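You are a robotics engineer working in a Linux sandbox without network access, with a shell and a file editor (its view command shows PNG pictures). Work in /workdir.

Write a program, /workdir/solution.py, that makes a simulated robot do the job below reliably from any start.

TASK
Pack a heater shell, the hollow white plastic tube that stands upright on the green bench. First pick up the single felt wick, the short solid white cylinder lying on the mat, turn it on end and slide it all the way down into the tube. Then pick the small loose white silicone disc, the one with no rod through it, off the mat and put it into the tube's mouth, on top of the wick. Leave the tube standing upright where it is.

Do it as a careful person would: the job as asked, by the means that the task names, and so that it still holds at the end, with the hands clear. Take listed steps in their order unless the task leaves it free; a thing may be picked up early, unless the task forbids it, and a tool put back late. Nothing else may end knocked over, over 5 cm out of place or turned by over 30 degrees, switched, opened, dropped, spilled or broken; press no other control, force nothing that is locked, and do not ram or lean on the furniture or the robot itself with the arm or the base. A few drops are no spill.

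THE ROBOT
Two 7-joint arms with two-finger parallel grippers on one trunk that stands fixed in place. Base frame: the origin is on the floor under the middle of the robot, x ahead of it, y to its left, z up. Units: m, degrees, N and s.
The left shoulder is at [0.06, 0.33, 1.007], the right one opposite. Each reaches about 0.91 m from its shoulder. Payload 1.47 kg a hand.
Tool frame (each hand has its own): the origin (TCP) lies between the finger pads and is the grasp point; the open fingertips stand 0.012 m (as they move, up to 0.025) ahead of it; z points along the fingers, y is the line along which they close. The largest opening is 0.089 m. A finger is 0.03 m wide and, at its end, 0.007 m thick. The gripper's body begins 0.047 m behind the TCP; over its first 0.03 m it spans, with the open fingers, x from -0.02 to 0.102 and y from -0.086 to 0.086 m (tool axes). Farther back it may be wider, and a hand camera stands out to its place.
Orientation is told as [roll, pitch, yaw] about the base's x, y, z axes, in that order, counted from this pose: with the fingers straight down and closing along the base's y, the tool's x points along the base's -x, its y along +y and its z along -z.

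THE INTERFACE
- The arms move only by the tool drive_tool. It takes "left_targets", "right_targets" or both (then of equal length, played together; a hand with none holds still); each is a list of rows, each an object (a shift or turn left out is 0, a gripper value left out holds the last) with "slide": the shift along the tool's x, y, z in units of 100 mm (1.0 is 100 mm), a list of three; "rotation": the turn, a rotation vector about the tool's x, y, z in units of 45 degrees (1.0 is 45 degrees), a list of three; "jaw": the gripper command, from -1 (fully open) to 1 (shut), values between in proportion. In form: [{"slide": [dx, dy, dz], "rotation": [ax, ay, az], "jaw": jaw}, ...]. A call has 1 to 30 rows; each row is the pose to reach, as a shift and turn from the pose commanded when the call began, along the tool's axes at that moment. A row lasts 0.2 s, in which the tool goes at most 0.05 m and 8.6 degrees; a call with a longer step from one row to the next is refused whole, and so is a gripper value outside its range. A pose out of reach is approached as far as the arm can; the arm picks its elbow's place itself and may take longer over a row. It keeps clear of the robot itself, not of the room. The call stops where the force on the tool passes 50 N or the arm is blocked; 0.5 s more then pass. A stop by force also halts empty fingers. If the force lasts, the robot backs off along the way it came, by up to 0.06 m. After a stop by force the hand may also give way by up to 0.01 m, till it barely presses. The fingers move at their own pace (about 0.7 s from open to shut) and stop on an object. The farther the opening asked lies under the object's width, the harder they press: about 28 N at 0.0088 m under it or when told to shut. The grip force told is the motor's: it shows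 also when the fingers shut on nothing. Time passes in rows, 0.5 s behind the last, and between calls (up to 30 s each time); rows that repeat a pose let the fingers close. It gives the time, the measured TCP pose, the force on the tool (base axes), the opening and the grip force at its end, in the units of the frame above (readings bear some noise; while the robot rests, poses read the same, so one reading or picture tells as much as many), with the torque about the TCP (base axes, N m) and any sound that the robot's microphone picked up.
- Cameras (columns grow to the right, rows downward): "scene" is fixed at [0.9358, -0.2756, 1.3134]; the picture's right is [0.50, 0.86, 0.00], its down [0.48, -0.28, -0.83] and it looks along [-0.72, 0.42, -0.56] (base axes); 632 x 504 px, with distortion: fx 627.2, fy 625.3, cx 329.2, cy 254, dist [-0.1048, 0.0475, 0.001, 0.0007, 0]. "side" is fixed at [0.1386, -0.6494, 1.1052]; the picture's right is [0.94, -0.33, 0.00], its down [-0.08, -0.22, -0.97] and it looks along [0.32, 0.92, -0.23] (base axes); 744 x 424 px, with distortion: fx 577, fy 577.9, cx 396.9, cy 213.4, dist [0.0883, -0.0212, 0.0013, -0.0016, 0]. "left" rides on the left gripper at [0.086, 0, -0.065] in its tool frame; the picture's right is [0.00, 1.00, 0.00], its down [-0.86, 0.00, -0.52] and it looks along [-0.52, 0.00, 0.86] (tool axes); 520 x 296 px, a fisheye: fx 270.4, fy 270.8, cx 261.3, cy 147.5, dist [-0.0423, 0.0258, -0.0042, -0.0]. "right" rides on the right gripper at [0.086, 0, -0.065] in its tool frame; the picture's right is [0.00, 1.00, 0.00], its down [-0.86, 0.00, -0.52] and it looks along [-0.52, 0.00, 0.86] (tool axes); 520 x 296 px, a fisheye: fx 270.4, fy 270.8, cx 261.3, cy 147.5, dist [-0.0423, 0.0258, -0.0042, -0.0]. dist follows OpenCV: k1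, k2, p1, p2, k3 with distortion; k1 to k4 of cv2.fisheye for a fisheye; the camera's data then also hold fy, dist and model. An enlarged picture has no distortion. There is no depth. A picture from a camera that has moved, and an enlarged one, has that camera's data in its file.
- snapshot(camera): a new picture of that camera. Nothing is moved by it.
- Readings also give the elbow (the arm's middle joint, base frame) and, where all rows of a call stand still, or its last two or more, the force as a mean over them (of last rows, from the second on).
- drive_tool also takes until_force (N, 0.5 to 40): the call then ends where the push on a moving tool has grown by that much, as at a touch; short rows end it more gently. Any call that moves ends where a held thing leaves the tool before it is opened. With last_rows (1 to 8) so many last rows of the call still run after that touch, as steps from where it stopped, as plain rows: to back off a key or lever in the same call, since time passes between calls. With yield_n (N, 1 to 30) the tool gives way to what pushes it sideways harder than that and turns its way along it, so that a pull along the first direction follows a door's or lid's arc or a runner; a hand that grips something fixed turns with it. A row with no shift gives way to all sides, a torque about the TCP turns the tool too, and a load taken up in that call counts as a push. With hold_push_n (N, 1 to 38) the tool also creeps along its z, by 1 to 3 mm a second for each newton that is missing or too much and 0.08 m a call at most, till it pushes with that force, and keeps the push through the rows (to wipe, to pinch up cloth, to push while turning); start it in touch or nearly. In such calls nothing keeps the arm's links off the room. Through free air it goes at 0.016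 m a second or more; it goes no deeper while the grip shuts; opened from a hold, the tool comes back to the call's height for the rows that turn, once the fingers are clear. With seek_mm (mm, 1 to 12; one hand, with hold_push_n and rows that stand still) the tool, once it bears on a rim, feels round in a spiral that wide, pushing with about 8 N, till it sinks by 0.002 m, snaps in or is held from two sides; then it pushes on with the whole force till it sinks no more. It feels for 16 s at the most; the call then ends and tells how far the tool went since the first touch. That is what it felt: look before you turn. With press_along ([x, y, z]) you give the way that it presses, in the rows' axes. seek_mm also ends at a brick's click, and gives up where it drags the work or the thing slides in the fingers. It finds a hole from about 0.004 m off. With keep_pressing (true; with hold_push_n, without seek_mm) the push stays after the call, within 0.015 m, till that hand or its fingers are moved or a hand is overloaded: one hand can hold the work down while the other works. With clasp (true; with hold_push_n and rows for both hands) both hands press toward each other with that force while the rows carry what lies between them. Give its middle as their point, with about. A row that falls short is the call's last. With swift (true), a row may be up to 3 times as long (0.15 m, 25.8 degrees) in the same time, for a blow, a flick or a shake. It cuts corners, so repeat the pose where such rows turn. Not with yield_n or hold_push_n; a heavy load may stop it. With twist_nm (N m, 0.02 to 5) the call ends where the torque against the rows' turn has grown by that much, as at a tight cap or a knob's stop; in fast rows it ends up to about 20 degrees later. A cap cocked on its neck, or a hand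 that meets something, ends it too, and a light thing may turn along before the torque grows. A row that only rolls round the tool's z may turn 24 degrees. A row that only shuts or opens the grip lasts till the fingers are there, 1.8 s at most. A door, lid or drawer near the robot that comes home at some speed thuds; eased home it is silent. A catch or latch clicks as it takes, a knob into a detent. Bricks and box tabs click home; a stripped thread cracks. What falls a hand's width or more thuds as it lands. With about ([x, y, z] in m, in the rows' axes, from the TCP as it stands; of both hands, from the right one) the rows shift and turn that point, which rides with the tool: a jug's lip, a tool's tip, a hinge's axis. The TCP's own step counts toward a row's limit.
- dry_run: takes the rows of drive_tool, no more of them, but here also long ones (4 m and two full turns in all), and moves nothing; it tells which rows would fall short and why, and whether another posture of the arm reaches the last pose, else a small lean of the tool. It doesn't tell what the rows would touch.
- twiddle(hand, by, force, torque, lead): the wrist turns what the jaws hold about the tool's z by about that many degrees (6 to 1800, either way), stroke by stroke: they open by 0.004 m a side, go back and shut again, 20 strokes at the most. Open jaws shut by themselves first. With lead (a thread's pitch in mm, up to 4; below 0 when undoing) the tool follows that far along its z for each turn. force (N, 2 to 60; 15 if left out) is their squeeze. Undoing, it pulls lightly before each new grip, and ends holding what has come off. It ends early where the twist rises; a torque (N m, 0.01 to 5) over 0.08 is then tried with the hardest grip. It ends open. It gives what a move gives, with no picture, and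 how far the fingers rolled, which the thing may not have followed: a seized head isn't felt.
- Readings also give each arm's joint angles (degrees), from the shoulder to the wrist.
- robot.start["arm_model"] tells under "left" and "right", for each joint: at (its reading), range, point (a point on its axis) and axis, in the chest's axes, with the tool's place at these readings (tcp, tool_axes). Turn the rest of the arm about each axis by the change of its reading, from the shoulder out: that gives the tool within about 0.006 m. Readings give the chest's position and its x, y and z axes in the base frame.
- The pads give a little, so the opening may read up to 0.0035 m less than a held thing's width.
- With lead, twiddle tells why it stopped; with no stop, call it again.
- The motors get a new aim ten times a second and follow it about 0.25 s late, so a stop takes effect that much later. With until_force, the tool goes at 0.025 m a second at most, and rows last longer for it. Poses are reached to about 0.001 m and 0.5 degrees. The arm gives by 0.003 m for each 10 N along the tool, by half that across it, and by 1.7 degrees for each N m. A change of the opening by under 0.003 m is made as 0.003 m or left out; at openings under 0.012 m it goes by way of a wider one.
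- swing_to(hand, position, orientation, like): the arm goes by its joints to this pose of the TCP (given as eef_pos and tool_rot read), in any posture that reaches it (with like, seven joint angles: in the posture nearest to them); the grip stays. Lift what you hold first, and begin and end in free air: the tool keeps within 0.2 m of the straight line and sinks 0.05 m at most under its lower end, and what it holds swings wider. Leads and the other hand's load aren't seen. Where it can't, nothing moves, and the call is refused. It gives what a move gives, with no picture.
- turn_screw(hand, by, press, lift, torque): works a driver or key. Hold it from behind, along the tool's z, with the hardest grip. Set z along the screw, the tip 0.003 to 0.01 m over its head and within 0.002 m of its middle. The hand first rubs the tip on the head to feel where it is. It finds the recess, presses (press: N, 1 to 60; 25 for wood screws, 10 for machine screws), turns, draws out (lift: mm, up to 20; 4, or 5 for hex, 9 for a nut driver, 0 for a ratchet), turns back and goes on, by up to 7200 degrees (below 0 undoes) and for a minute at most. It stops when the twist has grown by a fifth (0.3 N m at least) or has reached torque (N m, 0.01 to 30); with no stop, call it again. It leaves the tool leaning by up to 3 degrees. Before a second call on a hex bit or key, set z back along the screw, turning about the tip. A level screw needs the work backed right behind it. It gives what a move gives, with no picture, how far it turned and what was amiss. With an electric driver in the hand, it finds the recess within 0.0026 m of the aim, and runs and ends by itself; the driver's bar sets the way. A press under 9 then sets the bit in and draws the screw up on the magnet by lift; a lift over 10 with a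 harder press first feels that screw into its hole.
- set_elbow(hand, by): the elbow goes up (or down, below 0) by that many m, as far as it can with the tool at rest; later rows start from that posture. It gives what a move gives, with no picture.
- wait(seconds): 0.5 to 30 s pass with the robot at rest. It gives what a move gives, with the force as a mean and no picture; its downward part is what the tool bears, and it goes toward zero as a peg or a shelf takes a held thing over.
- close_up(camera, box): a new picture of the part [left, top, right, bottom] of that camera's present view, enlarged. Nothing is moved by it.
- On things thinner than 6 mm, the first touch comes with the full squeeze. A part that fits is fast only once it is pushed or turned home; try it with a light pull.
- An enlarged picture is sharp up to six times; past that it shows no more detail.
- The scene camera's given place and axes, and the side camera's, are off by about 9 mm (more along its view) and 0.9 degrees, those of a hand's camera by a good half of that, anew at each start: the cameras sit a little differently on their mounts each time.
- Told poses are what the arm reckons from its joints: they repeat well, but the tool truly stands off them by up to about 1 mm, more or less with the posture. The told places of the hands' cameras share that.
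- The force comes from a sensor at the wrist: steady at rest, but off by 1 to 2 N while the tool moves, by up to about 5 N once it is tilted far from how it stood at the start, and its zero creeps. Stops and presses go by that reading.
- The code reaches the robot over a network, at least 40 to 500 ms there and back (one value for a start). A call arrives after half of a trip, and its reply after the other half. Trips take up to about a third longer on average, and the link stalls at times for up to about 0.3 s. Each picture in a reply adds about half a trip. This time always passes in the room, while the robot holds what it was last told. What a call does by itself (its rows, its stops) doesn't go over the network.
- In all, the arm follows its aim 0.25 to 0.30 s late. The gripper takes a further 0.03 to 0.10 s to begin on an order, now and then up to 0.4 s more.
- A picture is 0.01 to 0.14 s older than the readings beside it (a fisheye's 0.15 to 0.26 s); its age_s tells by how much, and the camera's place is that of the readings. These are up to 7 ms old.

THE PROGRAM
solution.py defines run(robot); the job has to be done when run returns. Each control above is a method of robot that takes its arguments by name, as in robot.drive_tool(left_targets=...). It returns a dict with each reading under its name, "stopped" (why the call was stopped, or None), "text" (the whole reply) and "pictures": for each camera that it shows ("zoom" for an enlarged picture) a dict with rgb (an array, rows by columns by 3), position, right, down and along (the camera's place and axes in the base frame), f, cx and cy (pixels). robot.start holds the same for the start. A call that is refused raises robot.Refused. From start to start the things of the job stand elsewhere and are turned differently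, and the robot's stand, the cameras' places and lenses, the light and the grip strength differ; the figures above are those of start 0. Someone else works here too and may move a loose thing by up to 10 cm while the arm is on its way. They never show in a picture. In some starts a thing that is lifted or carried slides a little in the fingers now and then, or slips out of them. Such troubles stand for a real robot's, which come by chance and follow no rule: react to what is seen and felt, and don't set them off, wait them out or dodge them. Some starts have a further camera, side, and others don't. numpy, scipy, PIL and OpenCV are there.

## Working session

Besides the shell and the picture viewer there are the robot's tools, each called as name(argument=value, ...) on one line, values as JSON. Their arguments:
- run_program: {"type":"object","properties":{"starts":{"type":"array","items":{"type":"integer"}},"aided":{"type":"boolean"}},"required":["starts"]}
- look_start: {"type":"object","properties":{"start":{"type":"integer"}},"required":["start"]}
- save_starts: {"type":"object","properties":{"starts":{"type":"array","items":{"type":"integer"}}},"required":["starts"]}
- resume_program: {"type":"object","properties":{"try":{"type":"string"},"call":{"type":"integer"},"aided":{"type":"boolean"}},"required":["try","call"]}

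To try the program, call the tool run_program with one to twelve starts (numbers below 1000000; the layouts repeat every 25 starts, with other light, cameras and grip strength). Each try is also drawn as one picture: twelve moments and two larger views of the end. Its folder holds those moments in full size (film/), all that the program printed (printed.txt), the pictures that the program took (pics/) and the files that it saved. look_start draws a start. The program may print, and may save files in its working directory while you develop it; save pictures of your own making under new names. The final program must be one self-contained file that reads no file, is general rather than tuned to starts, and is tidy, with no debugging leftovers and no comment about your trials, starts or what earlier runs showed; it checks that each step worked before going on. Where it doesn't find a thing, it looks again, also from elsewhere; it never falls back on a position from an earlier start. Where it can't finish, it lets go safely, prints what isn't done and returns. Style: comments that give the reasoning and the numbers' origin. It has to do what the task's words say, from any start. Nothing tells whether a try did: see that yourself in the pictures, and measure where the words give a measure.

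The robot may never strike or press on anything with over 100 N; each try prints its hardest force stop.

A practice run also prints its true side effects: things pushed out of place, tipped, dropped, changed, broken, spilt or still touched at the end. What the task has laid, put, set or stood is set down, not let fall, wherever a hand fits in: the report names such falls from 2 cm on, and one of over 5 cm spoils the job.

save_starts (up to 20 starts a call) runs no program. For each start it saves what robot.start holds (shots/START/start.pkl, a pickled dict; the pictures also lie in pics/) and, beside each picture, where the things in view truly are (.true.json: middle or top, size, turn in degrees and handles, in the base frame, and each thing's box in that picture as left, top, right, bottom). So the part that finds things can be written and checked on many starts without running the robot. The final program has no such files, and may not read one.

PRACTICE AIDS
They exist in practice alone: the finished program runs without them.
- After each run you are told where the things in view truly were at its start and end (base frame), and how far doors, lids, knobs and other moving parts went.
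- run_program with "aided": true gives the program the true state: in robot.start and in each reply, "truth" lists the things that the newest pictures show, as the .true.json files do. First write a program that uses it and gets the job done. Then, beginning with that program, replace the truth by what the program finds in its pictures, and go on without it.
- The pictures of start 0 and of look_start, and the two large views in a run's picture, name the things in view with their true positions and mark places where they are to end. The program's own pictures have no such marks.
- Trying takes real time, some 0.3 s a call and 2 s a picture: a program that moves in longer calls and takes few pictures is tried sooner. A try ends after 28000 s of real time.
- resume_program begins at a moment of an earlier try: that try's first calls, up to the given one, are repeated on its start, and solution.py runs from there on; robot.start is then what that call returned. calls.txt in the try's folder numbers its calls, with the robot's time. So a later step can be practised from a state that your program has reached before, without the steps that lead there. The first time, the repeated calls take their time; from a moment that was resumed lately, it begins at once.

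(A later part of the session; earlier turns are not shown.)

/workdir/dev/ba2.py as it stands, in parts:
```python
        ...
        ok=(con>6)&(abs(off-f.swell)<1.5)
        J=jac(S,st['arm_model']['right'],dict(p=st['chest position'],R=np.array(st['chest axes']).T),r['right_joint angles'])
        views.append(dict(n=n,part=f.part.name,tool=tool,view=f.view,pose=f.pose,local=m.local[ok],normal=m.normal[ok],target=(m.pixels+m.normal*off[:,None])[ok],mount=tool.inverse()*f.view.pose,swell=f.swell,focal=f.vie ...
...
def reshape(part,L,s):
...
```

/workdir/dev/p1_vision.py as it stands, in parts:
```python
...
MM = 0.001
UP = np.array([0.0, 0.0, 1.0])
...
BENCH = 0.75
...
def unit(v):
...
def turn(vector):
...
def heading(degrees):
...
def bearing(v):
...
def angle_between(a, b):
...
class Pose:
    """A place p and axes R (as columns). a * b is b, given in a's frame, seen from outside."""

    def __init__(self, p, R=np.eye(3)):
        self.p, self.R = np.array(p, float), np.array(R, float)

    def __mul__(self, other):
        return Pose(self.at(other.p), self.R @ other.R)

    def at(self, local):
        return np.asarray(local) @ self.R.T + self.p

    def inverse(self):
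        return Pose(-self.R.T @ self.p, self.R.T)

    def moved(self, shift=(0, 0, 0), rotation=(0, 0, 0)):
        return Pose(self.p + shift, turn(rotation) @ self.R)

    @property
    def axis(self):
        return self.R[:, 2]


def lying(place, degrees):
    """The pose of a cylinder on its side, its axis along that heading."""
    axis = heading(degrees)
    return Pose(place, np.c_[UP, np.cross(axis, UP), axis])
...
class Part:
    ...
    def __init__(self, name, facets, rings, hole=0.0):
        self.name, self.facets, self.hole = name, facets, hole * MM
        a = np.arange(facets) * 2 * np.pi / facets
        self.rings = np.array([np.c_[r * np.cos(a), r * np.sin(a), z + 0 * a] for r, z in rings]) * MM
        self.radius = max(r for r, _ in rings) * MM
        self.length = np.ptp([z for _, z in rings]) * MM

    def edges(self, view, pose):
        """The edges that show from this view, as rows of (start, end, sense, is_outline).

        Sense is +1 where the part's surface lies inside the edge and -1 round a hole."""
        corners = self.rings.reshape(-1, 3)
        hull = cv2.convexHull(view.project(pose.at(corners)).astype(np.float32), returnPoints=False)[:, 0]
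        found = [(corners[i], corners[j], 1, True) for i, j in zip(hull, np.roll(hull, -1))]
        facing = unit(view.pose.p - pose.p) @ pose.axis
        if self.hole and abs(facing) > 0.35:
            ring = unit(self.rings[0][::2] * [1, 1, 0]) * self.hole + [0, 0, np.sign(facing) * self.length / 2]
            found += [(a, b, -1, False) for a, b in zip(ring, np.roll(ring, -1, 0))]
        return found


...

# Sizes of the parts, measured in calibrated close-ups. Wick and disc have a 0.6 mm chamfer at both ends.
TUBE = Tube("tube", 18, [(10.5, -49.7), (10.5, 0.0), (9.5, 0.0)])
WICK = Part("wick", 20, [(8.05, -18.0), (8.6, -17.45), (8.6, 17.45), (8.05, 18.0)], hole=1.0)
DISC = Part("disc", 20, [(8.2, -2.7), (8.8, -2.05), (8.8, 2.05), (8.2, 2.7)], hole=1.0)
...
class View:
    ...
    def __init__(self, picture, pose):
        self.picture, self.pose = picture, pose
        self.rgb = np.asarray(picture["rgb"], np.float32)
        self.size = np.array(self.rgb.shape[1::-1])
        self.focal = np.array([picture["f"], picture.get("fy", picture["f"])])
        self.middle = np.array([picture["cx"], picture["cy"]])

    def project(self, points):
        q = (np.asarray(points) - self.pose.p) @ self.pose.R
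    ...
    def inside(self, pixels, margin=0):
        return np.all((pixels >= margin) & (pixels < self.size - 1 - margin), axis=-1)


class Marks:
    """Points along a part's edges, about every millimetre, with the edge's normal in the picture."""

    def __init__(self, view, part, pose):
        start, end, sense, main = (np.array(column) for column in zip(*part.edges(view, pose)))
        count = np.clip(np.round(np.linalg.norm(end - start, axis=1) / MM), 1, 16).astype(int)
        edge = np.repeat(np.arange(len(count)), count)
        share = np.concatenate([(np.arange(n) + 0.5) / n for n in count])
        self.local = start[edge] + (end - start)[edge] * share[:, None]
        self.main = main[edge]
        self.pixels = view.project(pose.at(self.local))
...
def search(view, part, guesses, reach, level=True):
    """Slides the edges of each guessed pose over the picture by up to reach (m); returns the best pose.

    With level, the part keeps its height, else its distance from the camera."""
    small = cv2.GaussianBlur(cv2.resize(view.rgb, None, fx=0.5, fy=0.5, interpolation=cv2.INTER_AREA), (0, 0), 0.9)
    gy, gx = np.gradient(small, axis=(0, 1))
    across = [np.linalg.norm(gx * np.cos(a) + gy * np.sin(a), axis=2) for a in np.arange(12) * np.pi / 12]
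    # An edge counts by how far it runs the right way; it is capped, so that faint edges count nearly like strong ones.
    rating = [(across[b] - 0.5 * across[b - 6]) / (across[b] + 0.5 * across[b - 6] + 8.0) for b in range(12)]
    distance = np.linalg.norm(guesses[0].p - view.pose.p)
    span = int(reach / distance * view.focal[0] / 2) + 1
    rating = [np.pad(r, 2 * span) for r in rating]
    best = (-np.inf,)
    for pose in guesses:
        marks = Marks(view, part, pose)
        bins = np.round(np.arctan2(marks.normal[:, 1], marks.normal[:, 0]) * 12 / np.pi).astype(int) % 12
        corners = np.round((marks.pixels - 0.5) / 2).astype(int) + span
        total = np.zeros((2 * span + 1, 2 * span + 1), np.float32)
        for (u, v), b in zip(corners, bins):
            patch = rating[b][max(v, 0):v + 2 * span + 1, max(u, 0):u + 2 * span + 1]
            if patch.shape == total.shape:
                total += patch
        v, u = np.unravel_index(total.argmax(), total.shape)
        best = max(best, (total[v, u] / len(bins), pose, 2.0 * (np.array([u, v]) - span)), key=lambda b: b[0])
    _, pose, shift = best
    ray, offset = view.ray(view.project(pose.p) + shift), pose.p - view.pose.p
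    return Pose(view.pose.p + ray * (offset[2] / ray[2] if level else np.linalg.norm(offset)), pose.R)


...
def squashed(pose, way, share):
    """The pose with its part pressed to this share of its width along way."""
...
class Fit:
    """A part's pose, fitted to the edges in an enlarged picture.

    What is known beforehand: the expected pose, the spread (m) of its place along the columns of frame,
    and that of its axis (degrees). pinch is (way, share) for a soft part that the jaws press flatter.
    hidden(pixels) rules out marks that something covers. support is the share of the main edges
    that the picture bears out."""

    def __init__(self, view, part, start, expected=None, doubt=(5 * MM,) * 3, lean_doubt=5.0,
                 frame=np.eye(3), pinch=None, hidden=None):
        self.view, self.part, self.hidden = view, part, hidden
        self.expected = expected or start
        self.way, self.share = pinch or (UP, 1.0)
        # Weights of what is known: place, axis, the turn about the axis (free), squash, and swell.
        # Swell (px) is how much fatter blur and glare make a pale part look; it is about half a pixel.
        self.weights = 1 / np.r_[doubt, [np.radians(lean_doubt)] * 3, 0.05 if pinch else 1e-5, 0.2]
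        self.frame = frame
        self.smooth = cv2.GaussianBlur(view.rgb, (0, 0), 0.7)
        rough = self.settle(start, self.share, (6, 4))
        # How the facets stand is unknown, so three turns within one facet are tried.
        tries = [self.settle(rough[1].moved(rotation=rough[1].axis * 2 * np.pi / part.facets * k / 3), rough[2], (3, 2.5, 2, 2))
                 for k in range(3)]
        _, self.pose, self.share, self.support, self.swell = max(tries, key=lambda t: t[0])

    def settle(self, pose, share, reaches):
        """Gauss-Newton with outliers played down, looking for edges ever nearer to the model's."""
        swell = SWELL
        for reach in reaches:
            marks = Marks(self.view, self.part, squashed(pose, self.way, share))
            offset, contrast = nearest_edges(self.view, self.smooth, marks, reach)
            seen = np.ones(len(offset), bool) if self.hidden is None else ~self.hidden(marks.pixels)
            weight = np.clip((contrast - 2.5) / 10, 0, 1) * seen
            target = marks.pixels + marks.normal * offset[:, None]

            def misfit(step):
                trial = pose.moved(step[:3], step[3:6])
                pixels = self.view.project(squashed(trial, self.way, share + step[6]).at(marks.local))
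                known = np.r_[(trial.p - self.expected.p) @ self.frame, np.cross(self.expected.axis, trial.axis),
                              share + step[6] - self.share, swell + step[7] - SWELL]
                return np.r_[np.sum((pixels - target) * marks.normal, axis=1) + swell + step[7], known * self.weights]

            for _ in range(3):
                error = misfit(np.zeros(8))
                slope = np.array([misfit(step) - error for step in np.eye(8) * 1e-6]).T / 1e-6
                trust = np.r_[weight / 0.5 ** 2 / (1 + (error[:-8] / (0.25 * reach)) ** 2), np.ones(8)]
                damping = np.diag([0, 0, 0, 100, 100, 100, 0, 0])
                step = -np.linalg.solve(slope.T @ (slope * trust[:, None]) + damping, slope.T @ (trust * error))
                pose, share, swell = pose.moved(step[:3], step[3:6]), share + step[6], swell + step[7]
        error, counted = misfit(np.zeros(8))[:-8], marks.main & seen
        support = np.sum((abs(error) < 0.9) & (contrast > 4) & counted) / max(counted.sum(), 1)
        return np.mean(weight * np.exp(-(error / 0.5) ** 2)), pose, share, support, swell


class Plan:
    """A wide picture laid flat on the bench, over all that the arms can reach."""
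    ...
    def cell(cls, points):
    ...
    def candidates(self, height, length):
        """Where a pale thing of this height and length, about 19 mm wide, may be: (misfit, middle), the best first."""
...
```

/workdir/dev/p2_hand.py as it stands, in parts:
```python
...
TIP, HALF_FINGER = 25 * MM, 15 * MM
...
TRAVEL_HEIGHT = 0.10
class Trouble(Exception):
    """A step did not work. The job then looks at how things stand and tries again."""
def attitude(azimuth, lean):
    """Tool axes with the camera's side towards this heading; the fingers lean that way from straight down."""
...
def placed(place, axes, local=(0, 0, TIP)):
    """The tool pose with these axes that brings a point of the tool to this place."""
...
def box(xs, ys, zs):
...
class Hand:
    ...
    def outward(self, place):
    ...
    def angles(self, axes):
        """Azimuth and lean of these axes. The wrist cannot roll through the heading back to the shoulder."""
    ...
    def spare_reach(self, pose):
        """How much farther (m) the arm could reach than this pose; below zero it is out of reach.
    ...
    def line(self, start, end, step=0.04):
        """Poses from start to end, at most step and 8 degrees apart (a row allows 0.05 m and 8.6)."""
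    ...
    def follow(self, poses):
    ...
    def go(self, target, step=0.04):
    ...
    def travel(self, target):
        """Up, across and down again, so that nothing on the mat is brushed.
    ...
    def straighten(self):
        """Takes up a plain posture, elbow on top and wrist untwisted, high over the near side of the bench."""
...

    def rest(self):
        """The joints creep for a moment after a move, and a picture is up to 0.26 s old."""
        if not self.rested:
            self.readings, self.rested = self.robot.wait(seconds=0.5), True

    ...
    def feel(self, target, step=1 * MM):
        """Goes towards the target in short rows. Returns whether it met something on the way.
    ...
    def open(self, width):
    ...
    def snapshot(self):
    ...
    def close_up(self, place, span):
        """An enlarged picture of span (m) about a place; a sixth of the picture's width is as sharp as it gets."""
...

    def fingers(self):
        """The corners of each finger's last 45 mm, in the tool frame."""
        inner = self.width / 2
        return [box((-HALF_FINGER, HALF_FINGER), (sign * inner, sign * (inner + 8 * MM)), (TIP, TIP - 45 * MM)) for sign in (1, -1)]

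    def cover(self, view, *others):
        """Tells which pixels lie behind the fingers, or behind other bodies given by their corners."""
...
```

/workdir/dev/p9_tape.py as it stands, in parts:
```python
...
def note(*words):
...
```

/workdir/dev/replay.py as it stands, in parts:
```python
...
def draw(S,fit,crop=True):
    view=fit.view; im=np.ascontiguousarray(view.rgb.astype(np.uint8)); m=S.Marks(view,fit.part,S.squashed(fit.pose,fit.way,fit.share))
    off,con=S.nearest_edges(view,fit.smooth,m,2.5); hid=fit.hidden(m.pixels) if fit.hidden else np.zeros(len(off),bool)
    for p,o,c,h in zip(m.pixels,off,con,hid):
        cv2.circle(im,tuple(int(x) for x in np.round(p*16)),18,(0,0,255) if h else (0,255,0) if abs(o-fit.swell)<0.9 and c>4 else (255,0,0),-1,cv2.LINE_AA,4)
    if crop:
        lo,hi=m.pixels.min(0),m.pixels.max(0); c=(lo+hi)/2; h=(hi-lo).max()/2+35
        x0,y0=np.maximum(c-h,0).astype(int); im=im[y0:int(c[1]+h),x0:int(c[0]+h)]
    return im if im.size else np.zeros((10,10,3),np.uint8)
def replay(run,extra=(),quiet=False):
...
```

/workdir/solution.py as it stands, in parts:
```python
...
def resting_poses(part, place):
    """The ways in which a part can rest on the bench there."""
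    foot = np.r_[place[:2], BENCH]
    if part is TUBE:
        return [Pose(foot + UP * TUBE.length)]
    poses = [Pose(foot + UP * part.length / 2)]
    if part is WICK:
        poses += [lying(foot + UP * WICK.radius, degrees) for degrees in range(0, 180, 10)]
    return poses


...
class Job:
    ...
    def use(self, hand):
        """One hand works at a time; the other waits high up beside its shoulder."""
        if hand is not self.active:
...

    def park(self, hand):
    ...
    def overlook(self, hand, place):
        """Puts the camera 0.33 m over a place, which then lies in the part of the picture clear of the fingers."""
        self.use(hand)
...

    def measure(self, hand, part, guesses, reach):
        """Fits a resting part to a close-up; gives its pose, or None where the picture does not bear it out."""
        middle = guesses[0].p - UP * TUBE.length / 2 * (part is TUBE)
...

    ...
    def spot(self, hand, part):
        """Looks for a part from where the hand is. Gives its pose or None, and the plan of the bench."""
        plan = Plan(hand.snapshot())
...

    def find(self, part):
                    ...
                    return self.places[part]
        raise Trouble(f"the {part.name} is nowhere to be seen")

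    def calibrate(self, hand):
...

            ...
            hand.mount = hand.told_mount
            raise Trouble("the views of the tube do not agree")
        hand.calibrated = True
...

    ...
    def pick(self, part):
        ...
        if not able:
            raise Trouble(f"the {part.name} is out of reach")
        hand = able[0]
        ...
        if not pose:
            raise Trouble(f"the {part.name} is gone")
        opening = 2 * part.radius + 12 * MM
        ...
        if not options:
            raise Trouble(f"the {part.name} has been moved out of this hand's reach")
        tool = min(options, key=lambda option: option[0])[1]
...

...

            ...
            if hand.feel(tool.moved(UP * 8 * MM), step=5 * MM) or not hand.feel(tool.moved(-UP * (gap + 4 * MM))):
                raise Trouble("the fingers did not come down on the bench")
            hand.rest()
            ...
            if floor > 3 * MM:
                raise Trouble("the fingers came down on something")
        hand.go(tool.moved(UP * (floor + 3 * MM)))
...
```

View /tmp/v.png

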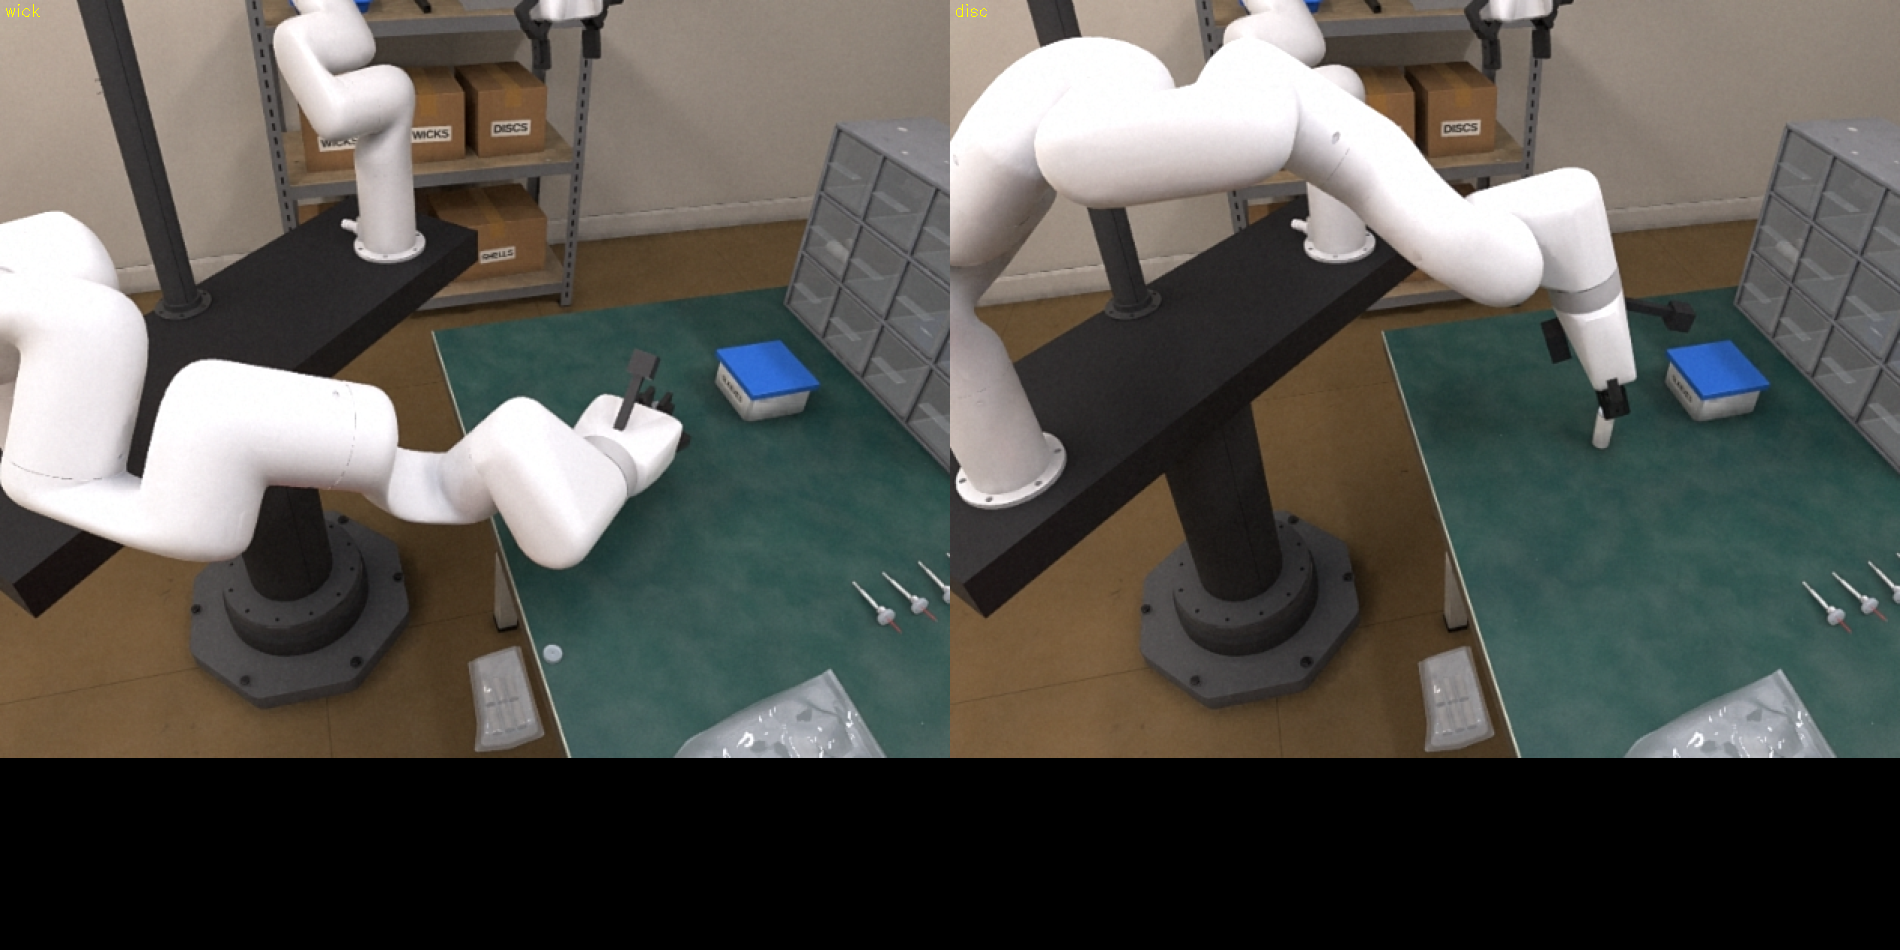

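```bash
cd /workdir; mkdir -p dev/old; cp dev/p1_vision.py dev/p2_hand.py dev/p3_job.py dev/old/
python3 - <<'E'
s=open('dev/p1_vision.py').read()
s=s.replace('''        self.middle = np.array([picture["cx"], picture["cy"]])
''','''        self.middle = np.array([picture["cx"], picture["cy"]])
        self.hidden = np.zeros(self.rgb.shape[:2], bool)
''')
s=s.replace('''        return np.all((pixels >= margin) & (pixels < self.size - 1 - margin), axis=-1)
''','''        return np.all((pixels >= margin) & (pixels < self.size - 1 - margin), axis=-1)

    def shows(self, pixels):
        return ~self.hidden[tuple(np.clip(np.round(pixels).astype(int), 0, self.size - 1).T[::-1])]

    def hide(self, *bodies, outside=False):
        """Rules out what lies behind convex bodies, given by their corners; or all but what lies within them."""
        mask = np.zeros(self.hidden.shape, np.uint8)
        for corners in bodies:
            cv2.fillConvexPoly(mask, cv2.convexHull(np.round(self.project(corners)).astype(np.int32)), 1)
        self.hidden |= cv2.dilate(mask ^ outside, np.ones((9, 9), np.uint8)) > 0
        return self
''')
s=s.replace('''    rating = [np.pad(r, 2 * span) for r in rating]
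''','''    shown = ~view.hidden[::2, ::2][:small.shape[0], :small.shape[1]]
    rating = [np.pad(r * shown, 2 * span) for r in rating]
''')
s=s.replace('''    hidden(pixels) rules out marks that something covers. support is the share of the main edges
    that the picture bears out."""''','''    support is the share of the main edges, hidden ones aside, that the picture bears out."""''')
s=s.replace('''                 frame=np.eye(3), pinch=None, hidden=None):
        self.view, self.part, self.hidden = view, part, hidden
''','''                 frame=np.eye(3), pinch=None):
        self.view, self.part = view, part
''')
s=s.replace("seen = np.ones(len(offset), bool) if self.hidden is None else ~self.hidden(marks.pixels)","seen = self.view.shows(marks.pixels)")
s=s.replace('''        # Weights of what is known: place, axis, the turn about the axis (free), squash, and swell.
        # Swell (px) is how much fatter blur and glare make a pale part look; it is about half a pixel.
''','''        # Weights of what is known: place, axis, squash and swell.
''')
s=s.replace('''        self.length = np.ptp([z for _, z in rings]) * MM
''','''        self.length = np.ptp([z for _, z in rings]) * MM
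        self.corners = self.rings.reshape(-1, 3)
''').replace('''        corners = self.rings.reshape(-1, 3)
        hull = cv2.convexHull(view.project(pose.at(corners))''','''        hull = cv2.convexHull(view.project(pose.at(self.corners))''').replace("[(corners[i], corners[j], 1, True)","[(self.corners[i], self.corners[j], 1, True)")
open('dev/p1_vision.py','w').write(s)

s=open('dev/p2_hand.py').read()
s=s[:s.index('    def fingers(self):')]+'''    def fingers(self):
        """The corners of each finger's last 45 mm, where they stand now."""
        inner = self.width / 2
        return [self.tool.at(box((-HALF_FINGER, HALF_FINGER), (sign * inner, sign * (inner + 8 * MM)), (TIP, TIP - 45 * MM)))
                for sign in (1, -1)]
'''
open('dev/p2_hand.py','w').write(s)
s=open('dev/replay.py').read()
s=s.replace("hid=fit.hidden(m.pixels) if fit.hidden else np.zeros(len(off),bool)","hid=~view.shows(m.pixels)")
open('dev/replay.py','w').write(s)
E
cat > dev/p3_job.py <<'E'


# ---------------------------------------------------------------- the job

# The finger's corner on the side away from the camera; the grips are laid out from it.
HEEL = np.array([-HALF_FINGER, 0.0, TIP])
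# How far under the rim each part's top comes to rest: the bore is 48 mm deep, the wick 36 mm long, the disc 5 mm thick.
SEAT = {WICK: 12 * MM, DISC: 6.6 * MM}
# The opening asked for a grip. It presses either soft part with 5 to 7 N, a hundred times its weight.
GRIP = {WICK: 12.2 * MM, DISC: 14 * MM}
ATTEMPTS = 6


def resting_poses(part, place):
    """The ways in which a part can rest on the bench there."""
    foot = np.r_[place[:2], BENCH]
    if part is TUBE:
        return [Pose(foot + UP * TUBE.length)]
    poses = [Pose(foot + UP * part.length / 2)]
    if part is WICK:
        poses += [lying(foot + UP * WICK.radius, degrees) for degrees in range(0, 180, 10)]
    return poses


def grips(part, pose):
    """Ways to grip a resting part: (drawback in mm of clearance, tool pose, the part's pose with its upper end as axis)."""
    foot = np.r_[pose.p[:2], BENCH]
    if abs(pose.axis[2]) < 0.5:
        # A lying wick is taken by its last 14 mm, so that 22 mm go into the tube before the fingers reach the rim.
        # The 7 degree lean keeps the wrist off the bench once the wick is on end; the fingers' low corner clears the mat by 1 mm.
        for azimuth in (bearing(pose.axis), bearing(-pose.axis)):
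            place = foot + heading(azimuth) * (WICK.length / 2 - 14 * MM) + UP * (2 * HALF_FINGER * np.sin(np.radians(7)) + 1 * MM)
            yield 0.0, placed(place, attitude(azimuth, -7), HEEL), lying(foot + UP * WICK.radius, azimuth)
        return
    # An upright part is taken near the heel, with the fingers leaning: only the heel comes near the bench
    # or the rim, the camera looks down steeply, and the arm reaches farther.
    back, height = (3 * MM, 1.5 * MM) if part is DISC else (5 * MM, WICK.length - 14 * MM)
    for lean, drawback in ((20, 0.0), (26, 3.0), (33, 8.0)):
        for azimuth in range(0, 360, 10):
            tool = placed(foot - heading(azimuth) * back + UP * height, attitude(azimuth, lean), HEEL)
            yield drawback, tool, Pose(foot + UP * part.length / 2)


def upright_lean(held):
    """The lean of the tool that stands a held part on end."""
    return np.degrees(np.arctan2(held.axis[0], -held.axis[2]))


def over_mouth(hand, part, held, rim, gap, back=0.0):
    """The tool pose that holds a part upright, its lower end gap over the rim, and drawn back from it by back."""
    lean = upright_lean(held)
    # A level tool straight out from the shoulder would stretch the wrist flat, where the arm flips its posture.
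    azimuth = hand.outward(rim) + (55 if lean > 45 else 0)
    axes = attitude(azimuth, lean)
    axes = turn(np.cross(axes @ held.axis, UP)) @ axes
    return placed(rim - heading(azimuth) * back + UP * (gap + part.length / 2), axes, held.p)


class Job:
    def __init__(self, robot):
        self.refused = robot.Refused
        self.hands = [Hand(robot, "right"), Hand(robot, "left")]
        self.hand = None
        # Where each part was last seen at rest; for the tube, the middle of its mouth.
        self.places = {}
        # While a part is held: its pose in the tool frame, and the tool pose that would put it back.
        self.held = self.put_back = None

    # -------- finding

    def use(self, hand):
        """One hand works at a time; the other waits high up beside its shoulder."""
        if hand is not self.hand:
            next(other for other in self.hands if other is not hand).park()
            self.hand = hand
            hand.straighten()

    def overlook(self, place):
        """Puts the camera 0.33 m over a place, which then lies in the part of the picture clear of the fingers."""
        hand = self.hand
        hand.travel(placed(np.r_[place[:2], BENCH + 0.33], attitude(hand.outward(place), 19), hand.mount.p))

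    def measure(self, part, guesses, reach):
        """Fits a resting part to a close-up; gives its pose, or None where the picture does not bear it out."""
        middle = guesses[0].p - UP * TUBE.length / 2 * (part is TUBE)
        view = self.hand.close_up(middle, max(part.length, 2 * part.radius) + 2 * reach)
        height_doubt = 1 * MM if self.hand.calibrated else 8 * MM
        fit = Fit(view, part, search(view, part, guesses, reach), doubt=(10 * MM, 10 * MM, height_doubt))
        note("measure", part.name, fit.pose.p * 1000, fit.pose.axis, fit.support)
        return fit.pose if fit.support > 0.72 else None

    def spot(self, part):
        """Looks for a part from where the hand is. Gives its pose or None, and the plan of the bench."""
        plan = Plan(self.hand.snapshot())
        camera = plan.view.pose.p
        sizes = {TUBE: [(TUBE.length, 2 * TUBE.radius)], DISC: [(DISC.length, 2 * DISC.radius)],
                 WICK: [(2 * WICK.radius, WICK.length), (WICK.length, 2 * WICK.radius)]}[part]
        tried = []
        for misfit, place in sorted((c for size in sizes for c in plan.candidates(*size)), key=lambda c: c[0]):
            if misfit > 1.3 or len(tried) == 5:
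                break
            fresh = all(np.linalg.norm(np.cross(unit(place - camera), other - camera)) > 12 * MM for other in tried)
            near = any(hand.spare_reach(placed(place, attitude(hand.outward(place), 33))) > -0.02 for hand in self.hands)
            if fresh and near:
                tried.append(place)
                pose = self.measure(part, resting_poses(part, place), 30 * MM if part is TUBE else 15 * MM)
                if pose:
                    self.places[part] = pose
                    return pose, plan
        return None, plan

    def find(self, part):
        """Looks where the part was last seen, then from lookouts over all of the bench that the hands reach.

        A picture covers some 0.2 m along the arm and 0.7 m across it."""
        hands = sorted(self.hands, key=lambda hand: hand is not self.hand)
        for hand in hands[:1] if self.held else hands:
            self.use(hand)
            last = [self.places.pop(part).p] if part in self.places else []
            for place in last + [hand.shoulder + heading(-25 * hand.side) * distance for distance in (0.66, 0.52, 0.80, 0.38)]:
                self.overlook(place)
                if self.spot(part)[0]:
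                    return self.places[part]
        raise Trouble(f"the {part.name} is nowhere to be seen")

    def calibrate(self):
        """The camera sits some 5 mm off its told place. Seen from five sides the tube has to come out
        in one spot and upright, which gives the camera's true pose on the tool, and the rim's place."""
        hand, seen, step = self.hand, [], np.zeros(6)
        hand.open(0.06)
        rim = self.places.pop(TUBE).p

        def misfit(x):
            mount = hand.told_mount * Pose(x[:3], turn(x[3:6]))
            errors = [x[:3] / (5 * MM), x[3:6] / np.radians(0.6), [(x[8] - BENCH - TUBE.length) / MM]]
            for tool, local in seen:
                camera = tool * mount
                # The rim is seen to 0.1 mm across the line of sight and 0.4 mm along it; the axis shows only at a slant.
                slant = np.linalg.norm(np.cross(unit(local.p), local.axis))
                errors += [(camera.at(local.p) - x[6:]) @ camera.R / (np.array([0.1, 0.1, 0.4]) * MM),
                           (camera.R @ local.axis)[:2] / np.radians(0.5 if slant > 0.2 else 5.0)]
            return np.concatenate(errors)

        for around, lean, height in ((0, 10, 0.06), (-55, 15, 0.03), (100, 10, 0.03), (55, 15, 0.03), (55, 40, 0.04)):
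            pose = placed(rim + UP * height, attitude(hand.outward(rim) - around * hand.side, lean))
            if hand.spare_reach(pose) < 5 * MM:
                continue
            hand.go(pose) if seen else hand.travel(pose)
            tube = self.measure(TUBE, [Pose(rim)], 15 * MM)
            if tube:
                seen.append((hand.tool, (hand.tool * hand.mount).inverse() * tube))
                solved = least_squares(misfit, np.r_[step, tube.p], x_scale=MM)
                step, rim = solved.x[:6], solved.x[6:]
                hand.mount = hand.told_mount * Pose(step[:3], turn(step[3:]))
        if len(seen) < 3 or abs(solved.fun).max() > 6:
            hand.mount = hand.told_mount
            raise Trouble("the views of the tube do not agree")
        note("calibrated", len(seen), step[:3] * 1000, np.degrees(step[3:]), rim * 1000, abs(solved.fun).max())
        hand.calibrated = True
        self.places[TUBE] = Pose(rim)

    # -------- picking

    def reachable_grips(self, hand, part, pose):
        """The grips that this hand can take and bring to the tube, as (drawback, tool pose)."""
        for drawback, tool, upright in grips(part, pose):
            over = over_mouth(hand, part, tool.inverse() * upright, self.places[TUBE].p, 20 * MM)
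            spare = min(hand.spare_reach(p) for p in (tool, tool.moved(UP * TRAVEL_HEIGHT), over))
            if spare > 8 * MM:
                swivel = abs(hand.angles(tool.R)[0] - hand.outward(tool.p))
                yield drawback + 0.03 * swivel + 0.3 * max(30 - spare / MM, 0), tool

    def roomiest_grip(self, part, pose, plan, opening):
        """The grip whose low parts keep farthest from everything else; the tube, which tips easily, counts most."""
        cells = Plan.place(np.stack(np.indices(Plan.SHAPE), -1))
        # What is not mat counts as a thing as high as the tube, bar specks, and the part itself with its blur.
        own = np.linalg.norm((cells - pose.p)[..., :2], axis=-1) < max(part.length / 2, part.radius) + 10 * MM
        taken = cv2.morphologyEx((~plan.mat & ~own).astype(np.uint8), cv2.MORPH_OPEN, np.ones((4, 4), np.uint8))
        room = (cv2.distanceTransform(1 - taken, cv2.DIST_L2, 5) - cv2.distanceTransform(taken, cv2.DIST_L2, 5)) * Plan.CELL
        # The fingertips, the knuckles above them, and the camera.
        half = opening / 2
        points = np.concatenate([box((-HALF_FINGER, 0, HALF_FINGER), (-half - out, -half, half, half + out), (z,))
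                                 for out, z in ((8 * MM, TIP), (16 * MM, 0.005), (28 * MM, -0.02))]
                                + [box((0.06, 0.08, 0.102), (-0.02, 0, 0.02), (-0.047,))])

        def cost(option):
            drawback, tool = option
            spots = tool.at(points)
            above = spots[:, 2] - BENCH - TUBE.length - 3 * MM
            to_tube = np.linalg.norm((spots - self.places[TUBE].p)[:, :2], axis=1) - TUBE.radius
            others, tube = (np.maximum(gap, above).min() / MM for gap in (room[Plan.cell(spots)], to_tube))
            return drawback - min(others, 15) - 3 * min(tube, 15)

        options = list(self.reachable_grips(self.hand, part, pose))
        if not options:
            raise Trouble(f"the {part.name} has been moved out of this hand's reach")
        note("grip", self.hand.name, self.hand.angles(min(options, key=cost)[1].R), 60 + cost(min(options, key=cost)))
        return min(options, key=cost)[1]

    def grip_anew(self, part, tool, reach):
        """Measures the part once more. Gives the grip that is most like tool, and the part's pose."""
        seen = self.measure(part, [self.places[part]], reach)
        if not seen:
            raise Trouble(f"the {part.name} has been moved")
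        self.places[part] = seen
        return min(grips(part, seen), key=lambda grip: np.linalg.norm(grip[1].R - tool.R))[1:]

    def feel_bench(self, tool):
        """Touches the bench beside the part; gives its height over BENCH, as this arm reckons it here."""
        hand = self.hand
        gap = tool.at([HEEL * [-1, 1, 1], HEEL])[:, 2].min() - BENCH
        if gap > 5 * MM:
            return 0.0
        if hand.feel(tool.moved(UP * 8 * MM), step=5 * MM) or not hand.feel(tool.moved(-UP * (gap + 4 * MM))):
            raise Trouble("the fingers did not come down on the bench")
        hand.rest()
        # After a touch the tool still presses a little, for which the arm gives some 0.2 mm.
        floor = hand.tool.p[2] - tool.p[2] + gap - 0.2 * MM
        note("floor", floor * 1000)
        if floor > 2.5 * MM:
            raise Trouble("the fingers came down on something")
        return floor

    def pick(self, part):
        if TUBE not in self.places:
            self.find(TUBE)
        pose = self.find(part)
        able = [hand for hand in self.hands if list(self.reachable_grips(hand, part, pose))]
        if not able:
            raise Trouble(f"the {part.name} is out of reach")
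        hand = able[0]
        self.use(hand)
        if not hand.calibrated:
            self.calibrate()
        hand.straighten()
        self.overlook(pose.p)
        pose, plan = self.spot(part)
        if not pose:
            raise Trouble(f"the {part.name} is gone")
        opening = 2 * part.radius + 12 * MM
        tool = self.roomiest_grip(part, pose, plan, opening)
        hand.open(opening)
        # It may have been moved meanwhile, so it is measured again from just above, and once more between the fingers.
        hand.travel(tool.moved(UP * 0.035))
        tool, _ = self.grip_anew(part, tool, 12 * MM)
        floor = UP * self.feel_bench(tool)
        hand.go(tool.moved(floor + UP * 3 * MM))
        tool, pose = self.grip_anew(part, tool, 5 * MM)
        hand.settle(tool.moved(floor), 0.7 * MM, 0.5 * MM)
        hand.open(GRIP[part])
        note("gripped", hand.width * 1000, hand.squeeze)
        if not hand.holds(part):
            raise Trouble(f"the fingers missed the {part.name}")
        # The fingers centre the part between them and square it up.
        held = hand.tool.inverse() * pose.moved(floor)
        self.held = Pose(held.p * [1, 0, 1], turn(np.cross(held.axis, unit(held.axis * [1, 0, 1]))) @ held.R)
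        self.put_back = hand.aim
        note("held", self.held.p * 1000, upright_lean(self.held))
        hand.follow(hand.line(hand.aim, hand.aim.moved(UP * 0.02), step=0.01))

    def see_held(self, part):
        """Measures how the part sits in the fingers now. It can slide along them and turn about their closing line."""
        hand = self.hand
        hand.rest()
        if not hand.holds(part):
            raise Trouble(f"the {part.name} has slipped out")
        expected, across = hand.tool * self.held, hand.tool.R[:, 1]
        view = hand.close_up(expected.p, max(part.length, 2 * part.radius) + 16 * MM).hide(*hand.fingers())
        share = min(1.0, hand.width / (2 * part.radius))
        guesses = [squashed(expected.moved(rotation=across * np.radians(a)), across, share) for a in (0, -7, 7, -14, 14)]
        start = squashed(search(view, part, guesses, 7 * MM, level=False), across, 1 / share)
        fit = Fit(view, part, start, expected, (3 * MM,) * 3, 8.0, pinch=(across, share))
        note("in hand", (hand.tool.inverse() * fit.pose).p * 1000, upright_lean(hand.tool.inverse() * fit.pose), fit.support, fit.share, fit.swell)
        if fit.support < 0.6:
            raise Trouble(f"it does not show how the {part.name} sits in the fingers")
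        self.held = hand.tool.inverse() * fit.pose
        # Beyond level, the wrist would come down on the bench.
        if not 0 < upright_lean(self.held) < 89:
            raise Trouble(f"the {part.name} has turned too far in the fingers")

    # -------- inserting

    def see_rim(self, part, reach):
        """Measures the tube's mouth past the fingers and the held part. Returns whether the tube is there."""
        hand, rim = self.hand, self.places[TUBE]
        view = hand.close_up(rim.p - UP * 0.015, 0.055 + reach).hide(*hand.fingers(), (hand.tool * self.held).at(part.corners))
        start = search(view, TUBE, [rim.moved(UP * rise * MM) for rise in (0, -1.5, 1.5)], reach)
        fit = Fit(view, TUBE, start, rim, (5 * MM, 5 * MM, 1 * MM), 1.0)
        note("rim", (fit.pose.p - rim.p) * 1000, fit.support, "part at", ((hand.tool * self.held).p - fit.pose.p - UP * part.length / 2) * 1000)
        if fit.support > 0.6:
            self.places[TUBE] = Pose(fit.pose.p)
        return fit.support > 0.6

    def insert(self, part):
        hand = self.hand

        def over(gap, back=0.0):
            return over_mouth(hand, part, self.held, self.places[TUBE].p, gap, back)

        # From some way back the tube and the part both show whole, against the mat.
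        for last_try in (False, False, True):
            hand.travel(over(0.018, 0.10 if upright_lean(self.held) > 45 else 0.05))
            self.see_held(part)
            if self.see_rim(part, 15 * MM):
                break
            if last_try:
                raise Trouble("the tube does not show from the hand")
            self.find(TUBE)
        hand.go(over(0.018))
        for _ in range(3):
            # Part and rim are measured from one pose, so that the errors of arm and camera drop out.
            hand.go(over(0.012))
            self.see_held(part)
            if not self.see_rim(part, 3 * MM):
                raise Trouble("the tube's mouth does not show")
            # The bore leaves 0.6 mm all round, and the chamfer as much again.
            for _ in range(3):
                hand.settle(over(0.003), 0.35 * MM)
                self.see_held(part)
                if np.linalg.norm((hand.tool.p - over(0.003).p)[:2]) < 0.5 * MM:
                    break
            # Down until the fingers meet the rim; a touch well before that is the part standing on it.
            lowest = np.concatenate(hand.fingers())[:, 2].min() - self.places[TUBE].p[2] - (hand.tool.p - over(0).p)[2]
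            touched = hand.feel(over(-lowest - 1 * MM))
            hand.rest()
            entered = (over(0).p - hand.tool.p)[2]
            note("entered", entered * 1000, "of", lowest * 1000, touched, (hand.tool.p - over(0).p)[:2] * 1000, hand.readings[hand.name + "_joint angles"])
            if part is DISC:
                self.see_held(part)
            if entered > lowest - 1 * MM and hand.holds(part):
                hand.open(2 * part.radius + 8 * MM)
                self.held = None
                del self.places[part]
                hand.go(hand.aim.moved(UP * 0.03), step=0.01)
                return
        raise Trouble(f"the {part.name} does not go in")

    def seated(self, part):
        """Looks into the mouth at a slant, from up to three sides: does the part lie level at its proper depth?"""
        hand = self.hand
        hand.open(0.06)
        for around in (55, 0, -55):
            rim = self.places[TUBE].p
            hand.travel(placed(rim + UP * 0.05, attitude(hand.outward(rim) - around * hand.side, 8)))
            tube = self.measure(TUBE, [Pose(rim)], 10 * MM) or self.find(TUBE)
            self.places[TUBE] = Pose(tube.p)
            view = hand.close_up(tube.p, 0.03).hide(tube.at(TUBE.rings[2]), outside=True)
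            expected = Pose(tube.p - UP * (SEAT[part] + part.length / 2))
            fit = Fit(view, part, search(view, part, [expected], 1 * MM), expected, (0.5 * MM, 0.5 * MM, 2 * MM), 3.0)
            note("seated", part.name, (fit.pose.p - expected.p) * 1000, angle_between(fit.pose.axis, UP), fit.support)
            if fit.support > 0.6 and np.linalg.norm(fit.pose.p - expected.p) < 2.5 * MM and angle_between(fit.pose.axis, UP) < 8:
                return True
        return False

    # -------- putting it together

    def recover(self, part):
        """Sets down what is still held where it was taken, and draws the hand up."""
        hand = self.hand
        if self.held and hand.holds(part):
            hand.travel(self.put_back.moved(UP * 0.02))
            hand.feel(self.put_back.moved(-UP * 2 * MM), step=2 * MM)
            hand.open(2 * part.radius + 12 * MM)
        self.held = None
        hand.travel(hand.aim.moved(UP * max(BENCH + TRAVEL_HEIGHT - hand.aim.at([0, 0, TIP])[2], 0)))

    def pack(self, part):
        """Puts one part into the tube. Returns whether it was then seen in its place."""
        carried, failed = False, False
        for _ in range(ATTEMPTS):
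            try:
                if failed:
                    self.recover(part)
                # A part that has slipped out over the mouth may well have gone in.
                if carried and self.seated(part):
                    return True
                self.pick(part)
                carried = True
                self.insert(part)
                failed = False
            except (Trouble, self.refused) as trouble:
                print(f"While packing the {part.name}: {trouble}")
                failed = True
        return False


def run(robot):
    job = Job(robot)
    for part in (WICK, DISC):
        if not job.pack(part):
            print(f"Not done: the {part.name} is not seen in its place in the tube.")
            job.recover(part)
            break
    else:
        print("Done: the wick is at the bottom of the tube and the disc lies on it.")
    job.hand.park()
E
python3 - <<'E'
s=open('/workdir/dev/p2_hand.py').read()
s=s.replace('''    @property
    def squeeze(self):
        return self.readings[self.name + "_finger_force"]
''','''    @property
    def squeeze(self):
        return self.readings[self.name + "_finger_force"]

    def holds(self, part):
        """Empty fingers reach the opening asked and press with nothing."""
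        return self.squeeze > 1.0 and self.width < 2 * part.radius + 1 * MM
''')
s=s.replace('''    def rest(self):''','''    def park(self):
        self.travel(Pose([0.35, 0.40 * self.side, 1.10], attitude(-20 * self.side, 10)))

    def rest(self):''')
open('/workdir/dev/p2_hand.py','w').write(s)
E
python3 dev/build.py
```

```text
992 lines
```

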